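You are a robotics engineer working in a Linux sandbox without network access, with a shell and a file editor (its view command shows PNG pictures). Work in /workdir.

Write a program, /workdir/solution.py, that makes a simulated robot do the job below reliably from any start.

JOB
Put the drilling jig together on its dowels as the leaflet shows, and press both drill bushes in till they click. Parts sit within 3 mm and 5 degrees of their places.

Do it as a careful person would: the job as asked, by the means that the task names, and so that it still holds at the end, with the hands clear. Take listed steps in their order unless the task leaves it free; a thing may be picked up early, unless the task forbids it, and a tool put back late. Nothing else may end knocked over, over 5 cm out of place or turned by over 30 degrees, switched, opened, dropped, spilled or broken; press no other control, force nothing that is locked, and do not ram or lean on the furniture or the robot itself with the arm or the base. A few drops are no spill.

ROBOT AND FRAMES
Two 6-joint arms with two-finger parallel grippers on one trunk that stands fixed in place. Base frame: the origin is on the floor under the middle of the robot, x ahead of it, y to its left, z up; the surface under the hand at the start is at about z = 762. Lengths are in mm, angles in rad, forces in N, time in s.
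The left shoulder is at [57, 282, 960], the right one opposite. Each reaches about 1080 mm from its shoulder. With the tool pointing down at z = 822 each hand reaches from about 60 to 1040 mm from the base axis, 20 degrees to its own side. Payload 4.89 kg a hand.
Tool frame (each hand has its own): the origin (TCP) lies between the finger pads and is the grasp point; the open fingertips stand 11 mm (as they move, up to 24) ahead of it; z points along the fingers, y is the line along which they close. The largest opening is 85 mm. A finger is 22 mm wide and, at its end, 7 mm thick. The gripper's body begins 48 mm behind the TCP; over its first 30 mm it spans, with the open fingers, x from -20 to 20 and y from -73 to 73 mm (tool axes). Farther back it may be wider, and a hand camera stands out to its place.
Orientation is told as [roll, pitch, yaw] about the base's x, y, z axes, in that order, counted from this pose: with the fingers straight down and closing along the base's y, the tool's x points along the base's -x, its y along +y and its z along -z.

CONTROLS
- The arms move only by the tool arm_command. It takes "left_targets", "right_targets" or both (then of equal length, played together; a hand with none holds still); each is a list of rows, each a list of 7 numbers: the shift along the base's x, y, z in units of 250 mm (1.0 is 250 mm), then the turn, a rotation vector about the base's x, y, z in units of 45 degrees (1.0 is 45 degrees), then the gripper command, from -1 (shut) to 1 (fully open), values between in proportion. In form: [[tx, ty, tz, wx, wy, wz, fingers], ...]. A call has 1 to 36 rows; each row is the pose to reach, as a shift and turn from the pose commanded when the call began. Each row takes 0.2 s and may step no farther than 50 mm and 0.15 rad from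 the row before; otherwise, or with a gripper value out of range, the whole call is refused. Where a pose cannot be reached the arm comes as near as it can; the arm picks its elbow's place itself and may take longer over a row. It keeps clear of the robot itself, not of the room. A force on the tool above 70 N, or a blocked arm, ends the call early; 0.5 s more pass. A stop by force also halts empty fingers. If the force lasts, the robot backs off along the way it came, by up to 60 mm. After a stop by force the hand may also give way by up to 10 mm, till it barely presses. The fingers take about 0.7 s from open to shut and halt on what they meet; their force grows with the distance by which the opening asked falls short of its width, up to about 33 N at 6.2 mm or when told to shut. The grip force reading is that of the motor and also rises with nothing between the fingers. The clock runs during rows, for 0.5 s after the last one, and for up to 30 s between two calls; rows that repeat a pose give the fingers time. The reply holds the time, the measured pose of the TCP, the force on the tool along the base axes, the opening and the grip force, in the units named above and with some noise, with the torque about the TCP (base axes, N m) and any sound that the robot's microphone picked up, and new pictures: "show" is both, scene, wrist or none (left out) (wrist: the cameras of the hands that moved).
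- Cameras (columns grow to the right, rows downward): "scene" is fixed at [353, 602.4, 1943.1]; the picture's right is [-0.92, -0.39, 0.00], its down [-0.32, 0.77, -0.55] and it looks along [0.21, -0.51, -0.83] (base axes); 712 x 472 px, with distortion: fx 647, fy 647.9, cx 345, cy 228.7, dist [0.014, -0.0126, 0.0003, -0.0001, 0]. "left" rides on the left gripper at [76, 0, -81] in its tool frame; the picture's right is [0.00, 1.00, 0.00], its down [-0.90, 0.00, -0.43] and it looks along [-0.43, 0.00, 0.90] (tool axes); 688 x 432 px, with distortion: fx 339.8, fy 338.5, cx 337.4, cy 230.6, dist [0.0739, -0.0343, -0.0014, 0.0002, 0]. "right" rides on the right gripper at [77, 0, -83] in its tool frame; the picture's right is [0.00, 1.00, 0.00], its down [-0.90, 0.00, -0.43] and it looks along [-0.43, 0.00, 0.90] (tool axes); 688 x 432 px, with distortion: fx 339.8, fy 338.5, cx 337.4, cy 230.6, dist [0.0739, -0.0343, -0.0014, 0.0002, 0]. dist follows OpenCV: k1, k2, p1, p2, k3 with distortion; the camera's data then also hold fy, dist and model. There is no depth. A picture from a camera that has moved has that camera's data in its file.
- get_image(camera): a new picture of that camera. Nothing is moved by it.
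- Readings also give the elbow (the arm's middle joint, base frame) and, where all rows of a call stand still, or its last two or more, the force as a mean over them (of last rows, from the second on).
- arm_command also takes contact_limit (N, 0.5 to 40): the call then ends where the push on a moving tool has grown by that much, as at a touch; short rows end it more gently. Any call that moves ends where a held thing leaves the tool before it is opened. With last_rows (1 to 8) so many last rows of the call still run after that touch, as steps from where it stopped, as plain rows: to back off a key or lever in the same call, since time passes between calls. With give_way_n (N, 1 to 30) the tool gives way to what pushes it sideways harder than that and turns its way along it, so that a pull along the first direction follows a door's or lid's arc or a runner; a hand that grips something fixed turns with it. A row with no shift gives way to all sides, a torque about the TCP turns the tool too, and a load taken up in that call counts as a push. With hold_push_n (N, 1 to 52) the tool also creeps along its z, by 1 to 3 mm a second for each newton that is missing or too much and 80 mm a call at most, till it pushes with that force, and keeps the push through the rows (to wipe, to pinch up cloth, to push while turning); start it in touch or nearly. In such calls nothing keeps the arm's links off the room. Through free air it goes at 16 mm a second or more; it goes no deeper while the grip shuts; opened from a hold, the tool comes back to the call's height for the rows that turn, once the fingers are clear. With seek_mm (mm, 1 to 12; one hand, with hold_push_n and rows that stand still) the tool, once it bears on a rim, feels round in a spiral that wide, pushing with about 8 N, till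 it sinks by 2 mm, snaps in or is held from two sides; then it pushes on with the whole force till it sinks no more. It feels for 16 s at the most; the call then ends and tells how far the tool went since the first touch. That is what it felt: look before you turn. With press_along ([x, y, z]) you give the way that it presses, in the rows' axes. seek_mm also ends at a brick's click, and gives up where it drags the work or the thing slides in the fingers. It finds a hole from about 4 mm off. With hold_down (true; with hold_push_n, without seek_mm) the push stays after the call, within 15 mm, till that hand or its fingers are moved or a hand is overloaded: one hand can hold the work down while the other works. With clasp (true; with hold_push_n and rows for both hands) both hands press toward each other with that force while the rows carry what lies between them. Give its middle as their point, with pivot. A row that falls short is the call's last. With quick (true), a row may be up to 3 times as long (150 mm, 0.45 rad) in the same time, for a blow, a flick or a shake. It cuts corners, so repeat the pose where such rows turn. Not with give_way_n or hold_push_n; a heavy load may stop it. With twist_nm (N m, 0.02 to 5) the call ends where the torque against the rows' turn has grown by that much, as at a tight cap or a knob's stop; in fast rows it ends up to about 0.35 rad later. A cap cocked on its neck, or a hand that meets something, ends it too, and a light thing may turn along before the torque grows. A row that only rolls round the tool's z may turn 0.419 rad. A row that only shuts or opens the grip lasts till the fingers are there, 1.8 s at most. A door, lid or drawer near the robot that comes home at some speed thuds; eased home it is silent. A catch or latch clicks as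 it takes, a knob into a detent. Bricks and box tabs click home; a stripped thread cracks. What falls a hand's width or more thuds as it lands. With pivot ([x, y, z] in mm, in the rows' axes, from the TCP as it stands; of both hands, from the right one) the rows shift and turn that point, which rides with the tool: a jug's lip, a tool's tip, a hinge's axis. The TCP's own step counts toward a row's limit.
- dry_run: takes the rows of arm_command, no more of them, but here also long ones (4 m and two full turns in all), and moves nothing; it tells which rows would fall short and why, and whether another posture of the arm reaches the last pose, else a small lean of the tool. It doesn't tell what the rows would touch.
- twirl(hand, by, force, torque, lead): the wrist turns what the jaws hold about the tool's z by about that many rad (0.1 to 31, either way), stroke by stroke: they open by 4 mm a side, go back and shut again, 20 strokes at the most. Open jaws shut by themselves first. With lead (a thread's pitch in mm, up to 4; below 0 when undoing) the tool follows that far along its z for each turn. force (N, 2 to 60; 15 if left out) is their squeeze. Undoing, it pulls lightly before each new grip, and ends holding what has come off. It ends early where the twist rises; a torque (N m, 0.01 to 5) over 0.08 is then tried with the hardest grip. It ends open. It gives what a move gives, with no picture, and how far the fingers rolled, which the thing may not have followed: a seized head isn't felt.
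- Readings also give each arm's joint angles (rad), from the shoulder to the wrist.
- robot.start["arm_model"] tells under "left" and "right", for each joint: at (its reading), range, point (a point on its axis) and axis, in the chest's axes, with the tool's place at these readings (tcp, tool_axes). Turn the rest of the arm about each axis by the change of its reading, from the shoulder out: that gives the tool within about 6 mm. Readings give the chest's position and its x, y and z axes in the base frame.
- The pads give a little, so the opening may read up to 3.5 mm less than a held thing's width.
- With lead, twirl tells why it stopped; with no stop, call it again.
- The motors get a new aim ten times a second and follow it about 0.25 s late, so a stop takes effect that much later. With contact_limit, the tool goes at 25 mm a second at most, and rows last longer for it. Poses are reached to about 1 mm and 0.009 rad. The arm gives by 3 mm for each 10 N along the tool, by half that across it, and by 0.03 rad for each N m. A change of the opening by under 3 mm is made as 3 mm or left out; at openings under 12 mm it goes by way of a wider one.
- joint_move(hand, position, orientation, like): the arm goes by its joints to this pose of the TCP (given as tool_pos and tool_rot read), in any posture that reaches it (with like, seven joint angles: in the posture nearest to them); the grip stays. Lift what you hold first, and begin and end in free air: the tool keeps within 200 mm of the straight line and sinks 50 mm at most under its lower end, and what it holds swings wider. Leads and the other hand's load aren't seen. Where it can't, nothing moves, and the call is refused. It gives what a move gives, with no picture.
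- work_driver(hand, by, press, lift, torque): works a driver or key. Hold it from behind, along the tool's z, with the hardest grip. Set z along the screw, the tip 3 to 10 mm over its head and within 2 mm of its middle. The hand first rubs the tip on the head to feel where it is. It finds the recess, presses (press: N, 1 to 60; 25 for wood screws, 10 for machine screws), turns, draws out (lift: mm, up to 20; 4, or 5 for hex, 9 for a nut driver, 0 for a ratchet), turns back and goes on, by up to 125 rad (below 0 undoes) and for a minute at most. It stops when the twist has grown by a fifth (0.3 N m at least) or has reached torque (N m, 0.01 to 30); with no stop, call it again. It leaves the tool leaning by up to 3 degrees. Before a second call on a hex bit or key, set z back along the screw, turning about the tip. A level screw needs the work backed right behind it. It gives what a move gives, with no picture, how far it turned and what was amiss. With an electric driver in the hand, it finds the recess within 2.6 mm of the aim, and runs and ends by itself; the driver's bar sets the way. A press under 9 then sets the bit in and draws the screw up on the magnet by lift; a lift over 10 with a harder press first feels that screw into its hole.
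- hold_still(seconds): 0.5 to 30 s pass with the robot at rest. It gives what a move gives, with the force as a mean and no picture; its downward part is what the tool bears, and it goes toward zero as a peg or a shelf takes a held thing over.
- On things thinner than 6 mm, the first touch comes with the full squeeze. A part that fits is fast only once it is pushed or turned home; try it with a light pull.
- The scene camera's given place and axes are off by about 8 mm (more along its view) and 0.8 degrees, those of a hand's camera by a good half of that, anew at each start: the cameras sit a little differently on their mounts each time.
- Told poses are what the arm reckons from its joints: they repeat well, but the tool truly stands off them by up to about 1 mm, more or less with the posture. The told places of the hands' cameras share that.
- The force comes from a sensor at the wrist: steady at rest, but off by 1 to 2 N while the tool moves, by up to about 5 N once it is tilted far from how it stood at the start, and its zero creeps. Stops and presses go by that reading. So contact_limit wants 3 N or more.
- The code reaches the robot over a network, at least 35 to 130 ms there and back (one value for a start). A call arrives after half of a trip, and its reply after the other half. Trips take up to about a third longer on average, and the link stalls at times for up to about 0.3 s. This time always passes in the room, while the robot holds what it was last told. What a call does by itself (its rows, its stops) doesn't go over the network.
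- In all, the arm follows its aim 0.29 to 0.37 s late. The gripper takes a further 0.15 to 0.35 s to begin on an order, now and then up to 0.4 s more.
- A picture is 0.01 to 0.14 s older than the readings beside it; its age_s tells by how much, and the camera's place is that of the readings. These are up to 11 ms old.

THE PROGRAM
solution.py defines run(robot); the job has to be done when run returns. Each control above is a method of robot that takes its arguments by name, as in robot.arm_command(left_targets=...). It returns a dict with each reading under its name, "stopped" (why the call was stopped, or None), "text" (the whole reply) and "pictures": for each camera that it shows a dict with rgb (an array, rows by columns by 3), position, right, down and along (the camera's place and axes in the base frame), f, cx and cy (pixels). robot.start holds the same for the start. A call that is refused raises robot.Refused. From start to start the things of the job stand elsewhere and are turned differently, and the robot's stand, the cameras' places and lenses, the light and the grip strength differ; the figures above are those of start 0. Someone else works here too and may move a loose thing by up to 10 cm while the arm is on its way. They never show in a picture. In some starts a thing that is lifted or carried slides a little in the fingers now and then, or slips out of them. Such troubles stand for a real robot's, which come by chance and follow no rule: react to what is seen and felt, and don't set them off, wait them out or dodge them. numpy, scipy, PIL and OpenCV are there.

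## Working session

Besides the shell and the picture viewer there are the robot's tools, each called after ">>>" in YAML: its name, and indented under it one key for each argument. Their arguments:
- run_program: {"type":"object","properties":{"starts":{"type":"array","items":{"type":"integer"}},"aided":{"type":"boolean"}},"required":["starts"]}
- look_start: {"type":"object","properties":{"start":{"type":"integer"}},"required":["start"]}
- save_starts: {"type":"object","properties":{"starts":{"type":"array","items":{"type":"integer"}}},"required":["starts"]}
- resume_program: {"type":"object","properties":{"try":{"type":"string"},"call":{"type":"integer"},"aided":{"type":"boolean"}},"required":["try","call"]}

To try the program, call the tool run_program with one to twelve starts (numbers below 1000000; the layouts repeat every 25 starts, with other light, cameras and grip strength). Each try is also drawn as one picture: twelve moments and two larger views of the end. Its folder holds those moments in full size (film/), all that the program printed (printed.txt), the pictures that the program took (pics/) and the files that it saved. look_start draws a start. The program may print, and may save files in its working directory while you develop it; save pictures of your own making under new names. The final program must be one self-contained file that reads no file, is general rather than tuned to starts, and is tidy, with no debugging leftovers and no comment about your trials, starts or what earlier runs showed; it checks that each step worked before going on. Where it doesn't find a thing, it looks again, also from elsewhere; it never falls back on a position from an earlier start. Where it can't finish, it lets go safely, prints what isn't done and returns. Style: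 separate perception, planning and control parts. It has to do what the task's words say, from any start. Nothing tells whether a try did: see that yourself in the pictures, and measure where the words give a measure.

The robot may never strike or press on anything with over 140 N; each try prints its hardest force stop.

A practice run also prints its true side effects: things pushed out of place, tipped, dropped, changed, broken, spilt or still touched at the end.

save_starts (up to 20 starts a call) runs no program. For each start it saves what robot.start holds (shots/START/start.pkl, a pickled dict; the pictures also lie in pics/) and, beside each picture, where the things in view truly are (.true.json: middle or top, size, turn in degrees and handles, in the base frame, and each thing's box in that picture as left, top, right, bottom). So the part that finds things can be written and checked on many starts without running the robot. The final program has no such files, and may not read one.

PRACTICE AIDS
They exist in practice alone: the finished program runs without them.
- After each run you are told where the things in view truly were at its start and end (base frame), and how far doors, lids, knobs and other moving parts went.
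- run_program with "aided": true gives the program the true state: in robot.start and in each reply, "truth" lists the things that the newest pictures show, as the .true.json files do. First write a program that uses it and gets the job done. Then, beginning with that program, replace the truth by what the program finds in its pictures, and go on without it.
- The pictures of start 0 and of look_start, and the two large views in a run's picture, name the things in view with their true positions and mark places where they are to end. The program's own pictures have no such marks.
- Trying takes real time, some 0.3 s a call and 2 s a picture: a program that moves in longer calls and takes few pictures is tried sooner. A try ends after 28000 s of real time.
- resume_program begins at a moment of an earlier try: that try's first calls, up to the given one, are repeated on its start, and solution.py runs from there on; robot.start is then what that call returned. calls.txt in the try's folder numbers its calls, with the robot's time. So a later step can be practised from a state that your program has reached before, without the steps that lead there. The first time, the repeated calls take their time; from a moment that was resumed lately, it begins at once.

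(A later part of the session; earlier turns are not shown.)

View /workdir/tmp/a.png

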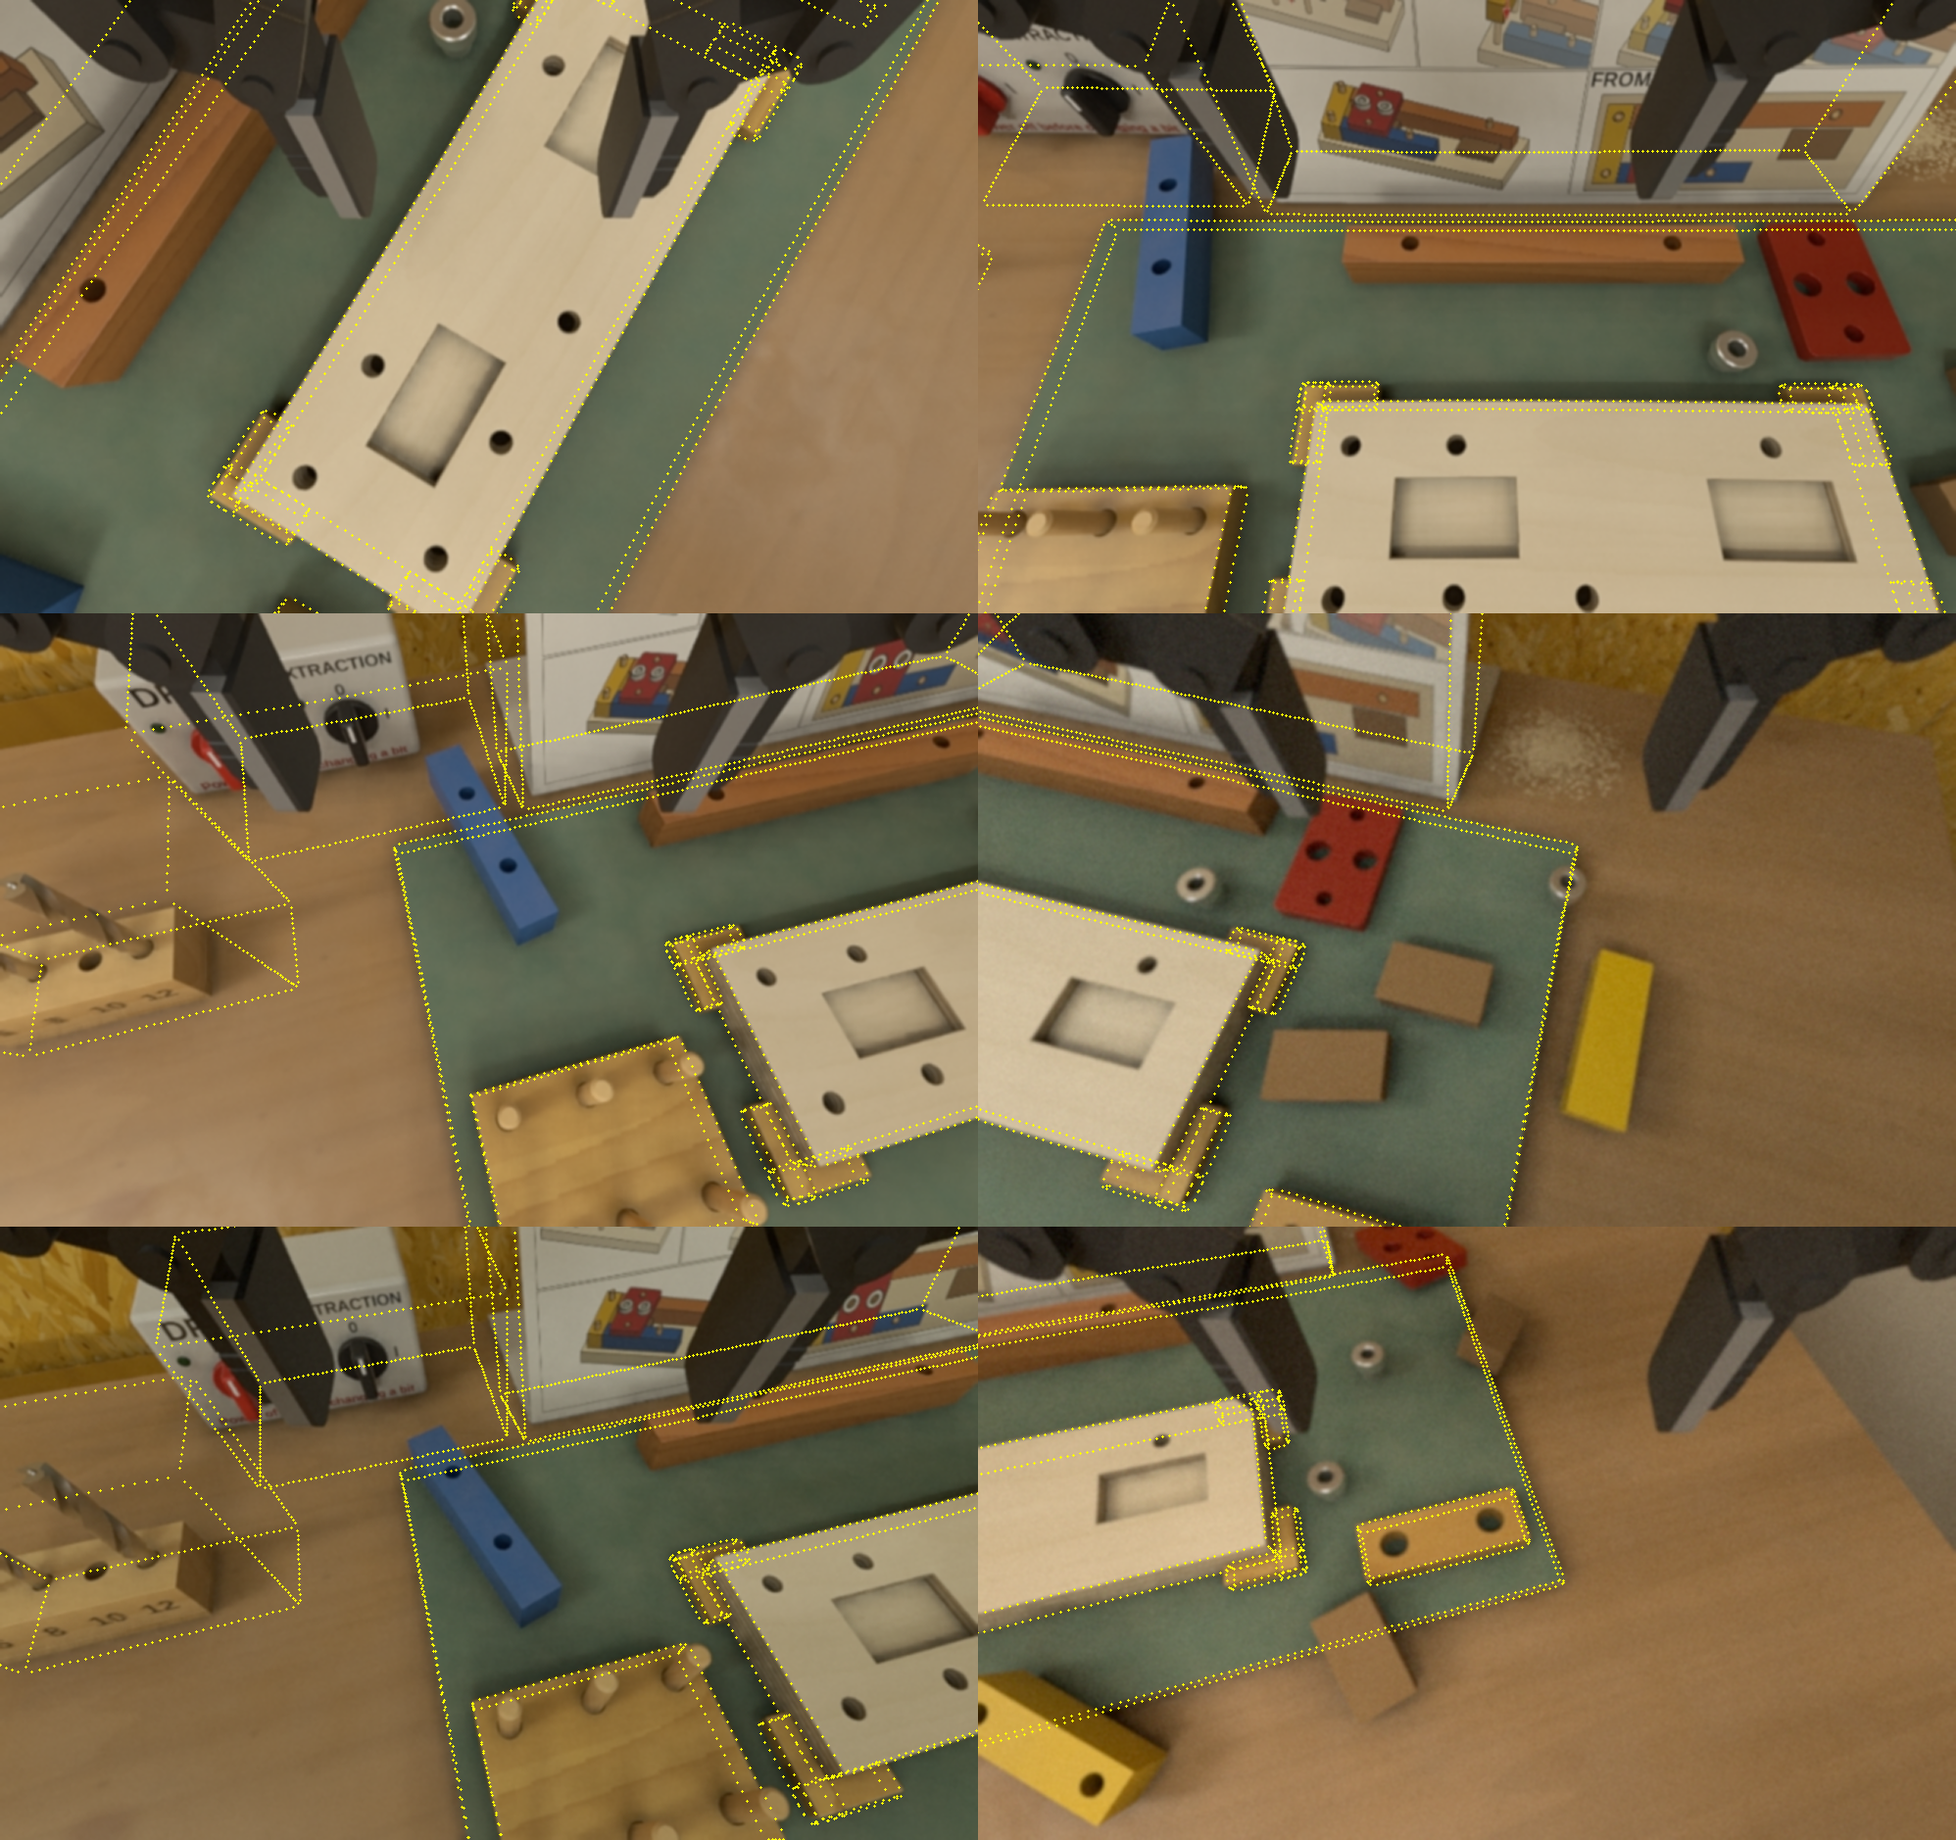

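```bash
cd /workdir; ls dev tmp; wc -l dev/*.py; cat dev/p00_head.py dev/p10_shapes.py dev/p12_kit.py
```

```text
dev:
base.py
e1.py
e2.py
e3.py
e4.py
e5.py
p00_head.py
p10_shapes.py
p12_kit.py
p14_parts.py
p16_bench.py
p20_view.py
p22_calib.py
p24_board.py
p26_find.py
p30_kin.py
p32_room.py
p40_arm.py
xlib.py

tmp:
a.png
b.png
cal1.py
cal2.py
fake.py
fing.py
lib.py
list.py
m0.png
m1.py
m12.png
m18.png
m2.py
m24.png
m3.py
m4.py
m6.png
mont.py
mount_004_start0_left.pkl
mount_004_start0_right.pkl
mount_004_start7_left.pkl
mount_004_start7_right.pkl
o1.txt
o2.txt
t1.py
t10.py
t2.py
t3.py
t4.py
t5.py
t6.py
t7.py
t8.py
t9.py
v1.py
   21 dev/base.py
   18 dev/e1.py
   21 dev/e2.py
   56 dev/e3.py
   69 dev/e4.py
   23 dev/e5.py
   92 dev/p00_head.py
  146 dev/p10_shapes.py
   78 dev/p12_kit.py
   89 dev/p14_parts.py
   43 dev/p16_bench.py
  190 dev/p20_view.py
   83 dev/p22_calib.py
   20 dev/p24_board.py
  160 dev/p26_find.py
   80 dev/p30_kin.py
  124 dev/p32_room.py
  101 dev/p40_arm.py
    9 dev/xlib.py
 1423 total
"""Puts the drilling jig together: pads, dowels, fence, guide, end stop, bridge and bushes.

Lengths are in mm, angles in rad, forces in N. Poses are 4 x 4 matrices.
"""
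import functools
import itertools
from dataclasses import dataclass, field

import cv2
import numpy as np
from scipy.optimize import least_squares
from scipy.spatial.transform import Rotation

# ======================================================================================
# Geometry
# ======================================================================================

X, Y, Z = np.eye(3)
DOWN = np.diag([-1.0, 1.0, -1.0])  # the tool's axes at roll = pitch = yaw = 0
rad = np.radians


def unit(v):
    return v / (np.linalg.norm(v, axis=-1, keepdims=True) + 1e-12)


def turn(vector):
    """The rotation matrix of a rotation vector."""
    return cv2.Rodrigues(np.asarray(vector, float))[0]


def turn_of(matrix):
    """The rotation vector of a rotation matrix."""
    return Rotation.from_matrix(matrix).as_rotvec()


def pose(position=(0, 0, 0), rotation=None):
    result = np.eye(4)
    result[:3, 3] = position
    if rotation is not None:
        result[:3, :3] = rotation
    return result


def inverse(a):
    return pose(-a[:3, :3].T @ a[:3, 3], a[:3, :3].T)


def carry(a, points):
    """Points of a frame, told in the frame that its pose is given in."""
    return np.asarray(points, float) @ a[:3, :3].T + a[:3, 3]


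def carry_all(poses, points):
    """The same for many poses at once."""
    return points @ poses[:, :3, :3].transpose(0, 2, 1) + poses[:, None, :3, 3]


def shifted(a, shift):
    result = a.copy()
    result[..., :3, 3] += shift
    return result


def nudged(a, step):
    """A pose moved by a shift and a rotation vector, both in its own axes."""
    return a @ pose(step[:3], turn(step[3:]))


def offset(a, b):
    """The step that nudges pose a into pose b."""
    between = inverse(a) @ b
    return np.r_[between[:3, 3], turn_of(between[:3, :3])]


def blend(a, b, share):
    """The pose at that share of the straight way from a to b."""
    return nudged(a, offset(a, b) * share)


def frame(z_axis, x_hint):
    """Axes with the given z, and x as near to the hint as can be."""
    z_axis = unit(np.asarray(z_axis, float))
    y_axis = unit(np.cross(z_axis, x_hint))
    return np.column_stack([np.cross(y_axis, z_axis), y_axis, z_axis])


def tool_axes(yaw, lean=0.0):
    """Fingers down, leant away from the camera's side by lean, then turned about the vertical."""
    return turn(Z * yaw) @ turn(-Y * lean) @ DOWN


# ======================================================================================
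# Shapes
# ======================================================================================


@dataclass
class Block:
    """A box, or a cylinder about its z, given by its pose and its half sizes."""

    place: np.ndarray
    half: np.ndarray
    round: bool = False

    def moved(self, a):
        return Block(a @ self.place, self.half, self.round)

    def distance(self, points):
        """The signed distance of points from the surface."""
        local = np.abs((points - self.place[:3, 3]) @ self.place[:3, :3])
        if self.round:
            beyond = np.stack([np.hypot(local[..., 0], local[..., 1]), local[..., 2]], -1) - self.half[1:]
        else:
            beyond = local - self.half
        return np.linalg.norm(np.maximum(beyond, 0), axis=-1) + np.minimum(beyond.max(-1), 0)

    def entry(self, eye, rays, grow=0.0):
        """How many lengths of each ray it takes to enter the block; infinite if it misses."""
        start = (eye - self.place[:3, 3]) @ self.place[:3, :3]
        way = rays @ self.place[:3, :3] + 1e-9
        half = self.half + grow
        one, other = (-half - start) / way, (half - start) / way
        enter, leave = np.minimum(one, other).max(-1), np.maximum(one, other).min(-1)
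        if self.round:
            square = (way[..., :2] ** 2).sum(-1)
            middle = -(way[..., :2] * start[..., :2]).sum(-1) / square
            spread = middle**2 - ((start[..., :2] ** 2).sum(-1) - half[0] ** 2) / square
            root = np.sqrt(np.maximum(spread, 0))
            enter, leave = np.maximum(enter, middle - root), np.minimum(leave, middle + root)
        return np.where((enter < leave) & (leave > 0), enter, np.inf)

    def skin(self, spacing):
        """Points all over the surface."""
        def steps(half):
            return np.linspace(-half, half, max(2, int(np.ceil(2 * half / spacing)) + 1))

        if self.round:
            angles = np.linspace(0, 2 * np.pi, max(8, int(2 * np.pi * self.half[0] / spacing)), endpoint=False)
            rim = np.column_stack([np.cos(angles), np.sin(angles), 0 * angles]) * self.half[0]
            local = np.vstack([rim + Z * z for z in steps(self.half[2])] + [Z * self.half[2], -Z * self.half[2]])
        else:
            local = np.array(list(itertools.product(*map(steps, self.half))))
            local = local[np.isclose(np.abs(local), self.half).any(1)]
        return carry(self.place, local)


def box(middle, size):
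    return Block(pose(middle), np.array(size) / 2)


def box_between(low, high):
    return box((np.array(low) + high) / 2, np.abs(np.array(high, float) - low))


def cylinder(middle, diameter, height):
    return Block(pose(middle), np.array([diameter, diameter, height]) / 2, round=True)


# An edge is sampled in rows of: point, tangent, the normals of the two faces that meet there, kind.
OUTLINE, CREASE, HOLLOW = 0, 1, 2


def straight_edge(a, b, normals, kind, spacing):
    count = max(3, int(np.linalg.norm(b - a) / spacing))
    share = (np.arange(count)[:, None] + 1) / (count + 1)
    return np.hstack([a + (b - a) * share, np.tile(np.r_[unit(b - a), np.ravel(normals), kind], (count, 1))])


def round_edge(middle, diameter, face, kind, count=20):
    """The rim of a hole (HOLLOW) or of a cylinder (OUTLINE) in a face that looks up (1) or down (-1)."""
    angles = np.linspace(0, 2 * np.pi, count, endpoint=False)
    out = np.column_stack([np.cos(angles), np.sin(angles), 0 * angles])
    up = np.tile(Z * face, (count, 1))
    second = up if kind == HOLLOW else out
    return np.column_stack([middle + out * diameter / 2, np.cross(up, out), up, second, np.full(count, kind)])


def rectangle_edges(middle, size, kind, spacing):
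    """The rim of a pocket (HOLLOW) or of a plate's top (OUTLINE)."""
    corners = np.array(middle) + np.array([[1, -1, 0], [1, 1, 0], [-1, 1, 0], [-1, -1, 0]]) * np.r_[size, 0] / 2
    return np.vstack([straight_edge(a, b, (Z, Z), kind, spacing) for a, b in zip(corners, np.roll(corners, -1, 0))])


def box_edges(size, spacing):
    half, rows = np.array(size) / 2, []
    for axis, (s, t) in itertools.product(range(3), itertools.product((1, -1), repeat=2)):
        along, first, second = np.roll(np.eye(3), -axis, axis=0)
        middle = (s * first + t * second) * half
        rows.append(straight_edge(middle - along * half, middle + along * half, (s * first, t * second), OUTLINE, spacing))
    return np.vstack(rows)


@dataclass
class Shape:
    """A rigid thing as the blocks that it fills and the edges that a camera can see of it."""

    blocks: list
    edges: np.ndarray

    def at(self, place):
        return [block.moved(place) for block in self.blocks]

    def seen_from(self, eye):
        """The points, tangents and kinds of the edges that show from a point in the shape's frame.

        Tangents run so that the shape (or the hollow) lies on their left.
        """
        point, tangent, first, second = (self.edges[:, i:i + 3] for i in (0, 3, 6, 9))
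        sight = unit(eye - point)
        one, other = (first * sight).sum(1), (second * sight).sum(1)
        folded = (first * second).sum(1) < 0.5
        kind = np.where(folded & (np.minimum(one, other) > 0), CREASE, self.edges[:, 12])
        outward = (np.cross(tangent, sight) * (first + second)).sum(1)
        tangent = np.where((folded & (outward < 0))[:, None], -tangent, tangent)
        rows = [np.column_stack([point, tangent, kind])[np.maximum(one, other) > np.where(folded, 0.0, 0.2)]]
        for block in self.blocks:
            radius, away = block.half[0], np.hypot(*eye[:2])
            if block.round and away > 1.2 * radius:
                heights = np.linspace(-1, 1, int(block.half[2]) + 4)[1:-1, None] * block.half[2] + block.place[2, 3]
                for side in (1, -1):
                    angle = np.arctan2(eye[1], eye[0]) + side * np.arccos(radius / away)
                    line = radius * (X * np.cos(angle) + Y * np.sin(angle)) + Z * heights
                    rows.append(np.column_stack([line, np.tile(np.r_[Z * side, OUTLINE], (len(line), 1))]))
        rows = np.vstack(rows)
        if len(self.blocks) > 1:
            rows = rows[~hidden(eye, rows[:, :3], self.blocks, grow=-0.3)]
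        return rows[:, :3], rows[:, 3:6], rows[:, 6]


def hidden(eye, points, blocks, grow=0.0):
    """Which of the points one of the blocks covers from the eye."""
    covered = np.zeros(points.shape[:-1], bool)
    for block in blocks:
        covered |= block.entry(eye, points - eye, grow) < 1
    return covered


# ======================================================================================
# The kit and the gripper
# ======================================================================================
# The jig's frame lies in the middle of the base's top face, y along it toward the end stop.

BASE_SIZE = (110.0, 290.0, 24.0)
BOARD_LEVEL, BENCH_LEVEL = -24.0, -36.0
BENCH_HEIGHT = 762.0  # above the floor
HOLES = np.array([[32.5, -90, 0], [32.5, 70, 0], [32.5, 124, 0], [-32.5, 10, 0], [-32.5, 70, 0], [-32.5, 124, 0]])
POCKETS = np.array([[0, -85.0, 0], [0, 70.0, 0]])
BASE = Shape(
    [box((0, 0, -12), BASE_SIZE)],
    np.vstack([round_edge(hole, 10.1, 1, HOLLOW) for hole in HOLES]
              + [rectangle_edges(pocket, (34.8, 60.8), HOLLOW, 5) for pocket in POCKETS]
              + [rectangle_edges((0, 0, 0), BASE_SIZE[:2], OUTLINE, 8)]))

RACK_SLOTS = np.array([[x, y, 6.0] for y in (196, 238, 280) for x in (-55, 0)])

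# What the board carries: itself, the base, the dowel rack, the bush rack and the corner brackets.
ON_BOARD = [box_between((-115, -310, BENCH_LEVEL), (185, 310, BOARD_LEVEL)), *BASE.blocks,
            box_between((-70, 181, BOARD_LEVEL), (15, 295, -4)),
            box_between((-88, -295, BOARD_LEVEL), (-52, -195, -10)),
            *(box_between((x * inner, y * near, BOARD_LEVEL), (x * 69, y * 159, -14))
              for x in (1, -1) for y in (1, -1) for inner, near in ((55, 117), (27, 145)))]
# What stands round it: the leaflet, the switch box, the stand of drill bits and the wall.
ROUND_BOARD = [Block(pose((277, 0, 97), turn(Y * rad(15))), np.array([40, 212, 150])),
               box_between((205, 225, BENCH_LEVEL), (320, 410, 85)),
               box_between((105, 385, BENCH_LEVEL), (165, 535, 95)),
               box_between((375, -700, BENCH_LEVEL), (450, 700, 900))]
SEARCHED = np.array([[-380.0, -520.0], [300.0, 520.0]])  # the corners of the area in which parts are looked for

OPEN, SHUT = 85.0, 0.0
PAD_LENGTH, PAD_WIDTH, PAD_THICKNESS, TIP_RADIUS = 37.5, 22.0, 7.3, 5.0
# The palm, the gripper's body with the wrist, the box on its back and the camera, in the tool's frame.
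HAND_BODY = [box_between((-20, -38, -90), (20, 38, -48)), cylinder((0, 0, -160), 80, 160),
             box_between((-58, -20, -132), (-38, 20, -84)),
             Block(pose((82, 0, -94), turn(-Y * rad(25.5))), np.full(3, 14.0))]


def tip_ahead(gap):
    """How far the fingertips stand ahead of the TCP; they swing forward as they close."""
    return np.sqrt(57.5**2 - (gap / 2 - 5.7) ** 2) - 33.0


def finger_blocks(gap):
    """Both fingers in the tool's frame: the two pads, the two plates behind them, then the links."""
    tip, fingers = tip_ahead(gap), []
    for side in (1, -1):
        def across(y):
            return side * (gap / 2 + y)

        blocks = [box_between((-11, across(0), tip - PAD_LENGTH), (11, across(PAD_THICKNESS), tip)),
                  box_between((-8, across(7), tip - 36), (8, across(14), tip - 5)),
                  box_between((-14, across(2), tip - 52), (14, across(20), tip - 31))]
        for root, end, width in (((0, side * 13, -77), (0, across(7.5), tip - 44.5), 39),
                                 ((0, side * (56 + gap / 11), -66 - gap / 4), (0, across(25.5), tip - 51), 30)):
            way = np.subtract(end, root)
            place = pose(np.add(end, root) / 2, frame(way, X))
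            blocks.append(Block(place, np.array([width / 2, 6.5, np.linalg.norm(way) / 2 + 6])))
        fingers.append(blocks)
    return [block for pair in zip(*fingers) for block in pair]


def finger_edges(gap):
    """The edges of the finger pads that the hand's own camera sees sharply."""
    tip, half, rows = tip_ahead(gap), PAD_WIDTH / 2, []
    corner = TIP_RADIUS * (1 - np.sqrt(0.5))
    for side in (1, -1):
        inner, outer = side * gap / 2, side * (gap / 2 + PAD_THICKNESS)
        ends = [((half - corner, inner, tip - corner), (half - corner, outer, tip - corner)),
                ((half, inner + side, tip - PAD_LENGTH), (half, outer, tip - PAD_LENGTH))]
        if gap > 30:
            ends += [((-half, inner, tip - PAD_LENGTH), (-half, inner, tip - TIP_RADIUS)),
                     ((-half + TIP_RADIUS, inner, tip), (half - TIP_RADIUS, inner, tip))]
        rows += [straight_edge(np.array(a), np.array(b), (X, X), OUTLINE, 1.5) for a, b in ends]
    return np.vstack(rows)
```

```bash
cd /workdir; cat dev/p14_parts.py dev/p16_bench.py dev/p20_view.py
```

```text
def drilled(size, holes, spacing):
    """A box with holes (x, y, diameter) through it along its z."""
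    rims = [round_edge(np.array([x, y, face * size[2] / 2]), diameter, face, HOLLOW)
            for x, y, diameter in holes for face in (1, -1)]
    return Shape([box((0, 0, 0), size)], np.vstack([box_edges(size, spacing)] + rims))


def bar_shape(length, hole):
    return drilled((length, 26, 30), [(hole, 0, 10.4), (-hole, 0, 10.4)], 3 + length / 80)


def bridge_shape():
    shape = drilled((91, 58, 12), [(32.5, 0, 10.4), (-32.5, 0, 10.4), (0, 16, 16), (0, -16, 16)], 3.5)
    off_corner = (np.abs(shape.edges[:, 0]) < 41) | (np.abs(shape.edges[:, 1]) < 24.5)
    return Shape(shape.blocks, shape.edges[off_corner])


def dowel_shape():
    return Shape([cylinder((0, 0, 0), 10, 59)],
                 np.vstack([round_edge(Z * 29.5 * face, 9.2, face, OUTLINE) for face in (1, -1)]))


def bush_shape():
    rims = [round_edge(Z * 10.2, 21.6, 1, OUTLINE, 28), round_edge(Z * 0.7, 21.6, -1, OUTLINE, 24),
            round_edge(Z * -10.2, 15.2, -1, OUTLINE, 24)]
    bores = [round_edge(Z * 10.0 * face, 10, face, HOLLOW, 14) for face in (1, -1)]
    return Shape([cylinder((0, 0, 5.5), 22, 10), cylinder((0, 0, -5), 16, 11)], np.vstack(rims + bores))


@dataclass(eq=False)
class Kind:
    """A kind of part. Its frame lies in its middle, with z up as it sits in the jig and x along it."""

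    name: str
    shape: Shape
    colour: tuple     # log(red / green) and log(blue / green), less those of the board
    variance: tuple   # how far that colour may be off, in the same terms
    rests: list       # the turns that bring it into each way that it can lie on a flat top
    depth: float      # how far it sinks from its first touch with the jig till it is home
    reversible: bool = True

    @property
    def round(self):
        return self.shape.blocks[0].round

    def skin(self):
        return np.vstack([block.skin(6) for block in self.shape.blocks])

    def core(self):
        """A few points spread through its inside."""
        corners = np.array([[1, 1, 1], [1, -1, -1], [-1, 1, -1], [-1, -1, 1], [0.4, -1, 1], [-0.4, 1, 1], [0, 0, -1]])
        return np.vstack([carry(block.place, corners * block.half * (0.55 if self.round else 0.75))
                          for block in self.shape.blocks])

    def radius(self):
        return np.linalg.norm(self.skin, axis=1).max()

    def symmetries(self):
        """The turns that leave it the same."""
        spins = np.linspace(0, 2 * np.pi, 24 if self.round else 2, endpoint=False)
        flips = (0, np.pi) if self.reversible else (0,)
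        return np.array([pose(rotation=turn(X * flip) @ turn(Z * spin)) for flip in flips for spin in spins])


UPRIGHT, UPSIDE_DOWN, ON_SIDE, ON_END = np.eye(3), turn(Y * np.pi), turn(X * np.pi / 2), turn(Y * np.pi / 2)
BOX_RESTS = [UPRIGHT, ON_SIDE, ON_END]
PAD = Kind("backing pad", drilled((60, 34, 20), [], 3), (0.45, -0.29), (0.05, 0.09), BOX_RESTS, 8)
DOWEL = Kind("dowel", dowel_shape(), (0.45, -0.34), (0.09, 0.16), [UPRIGHT, ON_END], 16)
FENCE = Kind("long fence", bar_shape(240, 80), (0.64, -0.47), (0.07, 0.2), BOX_RESTS, 44)
GUIDE = Kind("short guide", bar_shape(140, 30), (-0.3, 0.67), (0.3, 0.2), BOX_RESTS, 44)
STOP = Kind("end stop", bar_shape(91, 32.5), (0.39, -1.6), (0.1, 0.55), BOX_RESTS, 44)
BRIDGE = Kind("bush bridge", bridge_shape(), (1.45, -0.35), (0.4, 0.35), BOX_RESTS, 14)
BUSH = Kind("drill bush", bush_shape(), (0.21, 0.03), (0.11, 0.15), [UPRIGHT, UPSIDE_DOWN, ON_END, turn(Y * rad(75))],
            11, reversible=False)
PARTS = [FENCE, GUIDE, STOP, BRIDGE, PAD, PAD, BUSH, BUSH, *[DOWEL] * 6]

# The leaflet's steps, in its order: the kind of part and its place in the jig's frame.
LENGTHWISE = turn(Z * np.pi / 2)
STEPS = [*((PAD, pose(pocket + 2 * Z, LENGTHWISE)) for pocket in POCKETS),
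         *((DOWEL, pose(hole + 14 * Z)) for hole in HOLES),
         (FENCE, pose((32.5, -10, 15), LENGTHWISE)), (GUIDE, pose((-32.5, 40, 15), LENGTHWISE)),
         (STOP, pose((0, 124, 15))), (BRIDGE, pose((0, 70, 36))),
         (BUSH, pose((0, 86, 41.5))), (BUSH, pose((0, 54, 41.5)))]


@dataclass(eq=False)
class Part:
    kind: Kind
    place: np.ndarray = None  # None while it isn't known, or a hand holds it
    step: int = None          # the step of the leaflet in which it was put into the jig


class Bench:
    """What is known of the things on the bench, in the work frame: the jig's frame as it was first found."""

    def __init__(self):
        self.base = np.eye(4)
        self.parts = [Part(kind) for kind in PARTS]

    def placed(self, without=None):
        return [part for part in self.parts if part is not without and part.place is not None]

    def blocks(self, without=None):
        return ([block.moved(self.base) for block in ON_BOARD] + ROUND_BOARD
                + [block for part in self.placed(without) for block in part.kind.shape.at(part.place)])

    def edge_points(self, without=None):
        """Points along the edges of the known things."""
        return np.vstack([carry(self.base, BASE.edges[:, :3])]
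                         + [carry(part.place, part.kind.shape.edges[:, :3]) for part in self.placed(without)]
                         + [block.skin(3) if block.round else carry(block.place, box_edges(2 * block.half, 3)[:, :3])
                            for block in self.blocks(without)])

    def terrain(self, without=None):
        return Terrain(self.blocks(without))

    def goal(self, step):
        return self.base @ STEPS[step][1]

    def move_base(self, base):
        """Takes a new pose of the base; what lies on the board has gone along with it."""
        change = base @ inverse(self.base)
        for part in self.placed():
            if ON_BOARD[0].moved(self.base).distance(part.place[:3, 3] * (1, 1, 0) + BOARD_LEVEL * Z) < 1:
                part.place = change @ part.place
        self.base = base
# ======================================================================================
# Perception: pictures and the fitting of shapes to them
# ======================================================================================


def told_place(picture):
    """The camera's pose as the robot tells it."""
    axes = np.column_stack([picture["right"], picture["down"], picture["along"]])
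    return pose(picture["position"], Rotation.from_matrix(axes).as_matrix())


class View:
    """A picture, with the poses of its camera and of the tool that carries the camera."""

    def __init__(self, picture, mount, tool=None, gap=None, cast=(0.0, 0.0)):
        self.rgb = cv2.GaussianBlur(picture["rgb"].astype(np.float32), (0, 0), 0.7)
        self.focal = np.array([picture["f"], picture.get("fy", picture["f"])])
        self.centre = np.array([picture["cx"], picture["cy"]])
        self.lens = np.array(picture.get("dist", np.zeros(5)), float)
        self.size = np.array(self.rgb.shape[1::-1])
        self.tool = np.eye(4) if tool is None else tool
        self.gap, self.cast = gap, cast
        self.fingers = [] if gap is None else [block.moved(self.tool) for block in finger_blocks(gap)]
        self.set_mount(mount)

    def set_mount(self, mount):
        self.place = self.tool @ mount
        self.eye = self.place[:3, 3]

    def project(self, points):
        """The pixels of points; those behind or far beside the camera land outside the picture."""
        return self.pixels_of((points - self.eye) @ self.place[:3, :3])

    def pixels_of(self, local):
        depth = np.maximum(local[..., 2], 1e-3)
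        x, y = (np.clip(local[..., i] / depth, -1.25, 1.25) for i in (0, 1))
        k1, k2, p1, p2, k3, fx, fy, cx, cy = np.r_[self.lens, self.focal, self.centre].tolist()
        square = x * x + y * y
        bent = np.minimum(square, 1.7)
        scale = 1 + bent * (k1 + bent * (k2 + bent * k3)) + 2 * (p1 * y + p2 * x)
        return np.stack([(x * scale + p2 * square) * fx + cx, (y * scale + p1 * square) * fy + cy], -1)

    def rays(self, pixels):
        flat = (np.reshape(pixels, (-1, 1, 2)) - self.centre) / self.focal
        flat = cv2.undistortPoints(flat, np.eye(3), self.lens).reshape(-1, 2)
        return np.column_stack([flat, np.ones(len(flat))]) @ self.place[:3, :3].T

    def on_level(self, pixels, height):
        """Where the pixels' rays meet a level plane."""
        rays = self.rays(pixels)
        return self.eye + rays * (height - self.eye[2]) / np.minimum(rays[:, 2:], -0.05)

    def within(self, pixels, margin=3):
        return ((pixels > margin) & (pixels < self.size - 1 - margin)).all(-1)

    def shows(self, points, others=()):
        """Which points lie in the picture with neither the fingers nor other blocks before them."""
        return (self.within(self.project(points)) & ~hidden(self.eye, points, self.fingers[:2], 0.6)
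                & ~hidden(self.eye, points, self.fingers[2:], 2.0) & ~hidden(self.eye, points, others, 0.3))

    def open_view(self):
        """Where the picture isn't covered by the fingers; its rim doesn't count."""
        mask = np.zeros(self.rgb.shape[:2], np.uint8)
        mask[3:-3, 3:-3] = 1
        for block in self.fingers:
            cv2.fillConvexPoly(mask, cv2.convexHull(self.project(block.skin(15)).astype(np.int32)), 0)
        return cv2.erode(mask, np.ones((7, 7), np.uint8)).astype(bool)

    def index(self, pixels):
        """Indices into the picture's arrays; what lies outside comes onto the rim."""
        return tuple(np.clip(pixels[..., i] + 0.5, 0, int(self.size[i]) - 1).astype(np.intp) for i in (1, 0))

    def colours(self):
        """Each pixel's colour in the terms of Kind.colour."""
        levels = np.log(cv2.blur(self.rgb, (3, 3)) + 4)
        return levels[..., ::2] - levels[..., 1:2] - np.float32(self.cast)

    def edge_maps(self):
        """For edges that run in each of eight directions, how clearly one lies near each pixel."""
        across, down = (cv2.Sobel(self.rgb, cv2.CV_32F, i, 1 - i, scale=0.25) for i in (1, 0))
        xx, xy, yy = (cv2.blur((a * b).sum(2), (3, 3)) for a, b in ((across, across), (across, down), (down, down)))
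        floor = 3 + 0.05 * np.linalg.norm(self.rgb, axis=2)
        steps = [np.sqrt(np.maximum(xx * s * s - 2 * xy * s * c + yy * c * c, 0))
                 for s, c in ((float(np.sin(a)), float(np.cos(a))) for a in np.arange(8) * np.pi / 8)]
        clear = [np.maximum(step - 1.6 * steps[k - 4], 0) for k, step in enumerate(steps)]
        return np.array([cv2.GaussianBlur(cv2.dilate(c / (c + floor), np.ones((3, 3))), (0, 0), 1.0) for c in clear])


def sample(image, pixels):
    """The image's values at pixels (n, m, 2)."""
    return cv2.remap(image, pixels.astype(np.float32), None, cv2.INTER_LINEAR, borderMode=cv2.BORDER_REPLICATE)


@dataclass
class Matches:
    """Points on a shape's edges, and how far across them the picture's edges lie."""

    points: np.ndarray    # in the shape's frame
    slopes: np.ndarray    # pixels across the edge per mm, in the camera's frame
    shifts: np.ndarray    # pixels
    strength: np.ndarray  # 0 to 1
    kinds: np.ndarray

    def errors(self, in_camera):
        return (self.slopes * carry(in_camera, self.points)).sum(1) - self.shifts


def match_edges(view, place, points, tangents, kinds, reach):
    """Looks across each edge point, up to reach pixels away, for a step in the picture's colour."""
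    if not len(points):
        return Matches(points, points, kinds, kinds, kinds)
    where, along = carry(place, points), tangents @ place[:3, :3].T
    outward = unit(np.cross(along, view.eye - where))
    pixels = view.project(where)
    forward = unit(view.project(where + 0.1 * along) - pixels)
    normal = np.column_stack([-forward[:, 1], forward[:, 0]])
    rate = ((view.project(where + 0.1 * outward) - pixels) * normal).sum(1) / 0.1
    normal *= np.sign(rate)[:, None]

    steps = np.arange(-reach - 1.5, reach + 1.6, 0.5)
    profile = sum(sample(view.rgb, (pixels + k * forward)[:, None] + normal[:, None] * steps[:, None])
                  for k in (-1, 0, 1)) / 3
    change = profile[:, 4:] - profile[:, :-4]
    size = np.linalg.norm(change, axis=2)
    size[(kinds == HOLLOW)[:, None] & (change.sum(2) < 0)] = 0
    before, here, after = size[:, :-2], size[:, 1:-1], size[:, 2:]
    steps = steps[3:-3]
    contrast = here / (12 + 0.18 * np.linalg.norm(profile[:, 3:-3], axis=2))
    merit = np.where((here >= before) & (here > after), np.sqrt(contrast), 0) * np.exp(-0.5 * (steps / reach) ** 2)
    best = np.arange(len(points)), merit.argmax(1)
    fine = 0.25 * (before - after)[best] / ((before - 2 * here + after)[best] - 1e-6)
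    strength = np.where(merit[best] > 0, np.clip(contrast[best] * 1.3 - 0.15, 0, 1), 0)
    slopes = (outward * np.abs(rate)[:, None]) @ view.place[:3, :3]
    return Matches(points, slopes, steps[best[1]] + np.clip(fine, -0.5, 0.5), strength, kinds)


def match_shape(view, shape, place, reach, others=()):
    points, tangents, kinds = shape.seen_from(carry(inverse(place), view.eye))
    shown = view.shows(carry(place, points), others)
    return match_edges(view, place, points[shown], tangents[shown], kinds[shown], reach)


@dataclass
class Belief:
    """A pose with its uncertainty: three shifts and three turns, along the given axes."""

    place: np.ndarray
    spread: tuple
    axes: np.ndarray = field(default_factory=lambda: np.eye(3))


@dataclass
class Fit:
    place: np.ndarray
    support: float  # the share of the edges in view that the pictures bear out
    count: int      # edge points in view
    cost: float     # how far it lies from what was believed, in spreads squared


def fit_shape(views, shape, belief, reaches=(6, 4, 2.5, 2), others=(), start=None):
    """Moves a shape till its edges lie on those of the pictures."""
    place = (belief.place if start is None else start).copy()
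    stiffness = np.kron(np.eye(2), belief.axes.T) / np.array(belief.spread)[:, None]

    def strain():
        return stiffness @ np.r_[place[:3, 3] - belief.place[:3, 3], turn_of(place[:3, :3] @ belief.place[:3, :3].T)]

    for reach in reaches:
        found = [match_shape(view, shape, place, reach, others) for view in views]
        points, shifts, strength, kinds = (np.concatenate([getattr(m, name) for m in found])
                                           for name in ("points", "shifts", "strength", "kinds"))
        if len(points) < 6:
            return Fit(place, 0.0, len(points), 0.0)
        slopes = np.vstack([m.slopes @ view.place[:3, :3].T for m, view in zip(found, views)])
        eyes = np.repeat([view.eye for view in views], [len(m.points) for m in found], axis=0)
        for tolerance in (reach / 2, reach / 3, reach / 4):
            arms = points @ place[:3, :3].T
            errors = (slopes * (arms + place[:3, 3] - eyes)).sum(1) - shifts
            weights = strength / (1 + (errors / tolerance) ** 2) ** 2
            jacobian = np.hstack([slopes, np.cross(arms, slopes)])
            step = -np.linalg.solve(jacobian.T @ (jacobian * weights[:, None]) + stiffness.T @ stiffness,
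                                    jacobian.T @ (weights * errors) + stiffness.T @ strain())
            place = pose(place[:3, 3] + step[:3], turn(step[3:]) @ place[:3, :3])
    support = np.average(np.sqrt(strength) * np.exp(-0.5 * errors**2), weights=np.where(kinds == CREASE, 0.4, 1))
    return Fit(place, support, len(points), float(strain() @ strain()))
```

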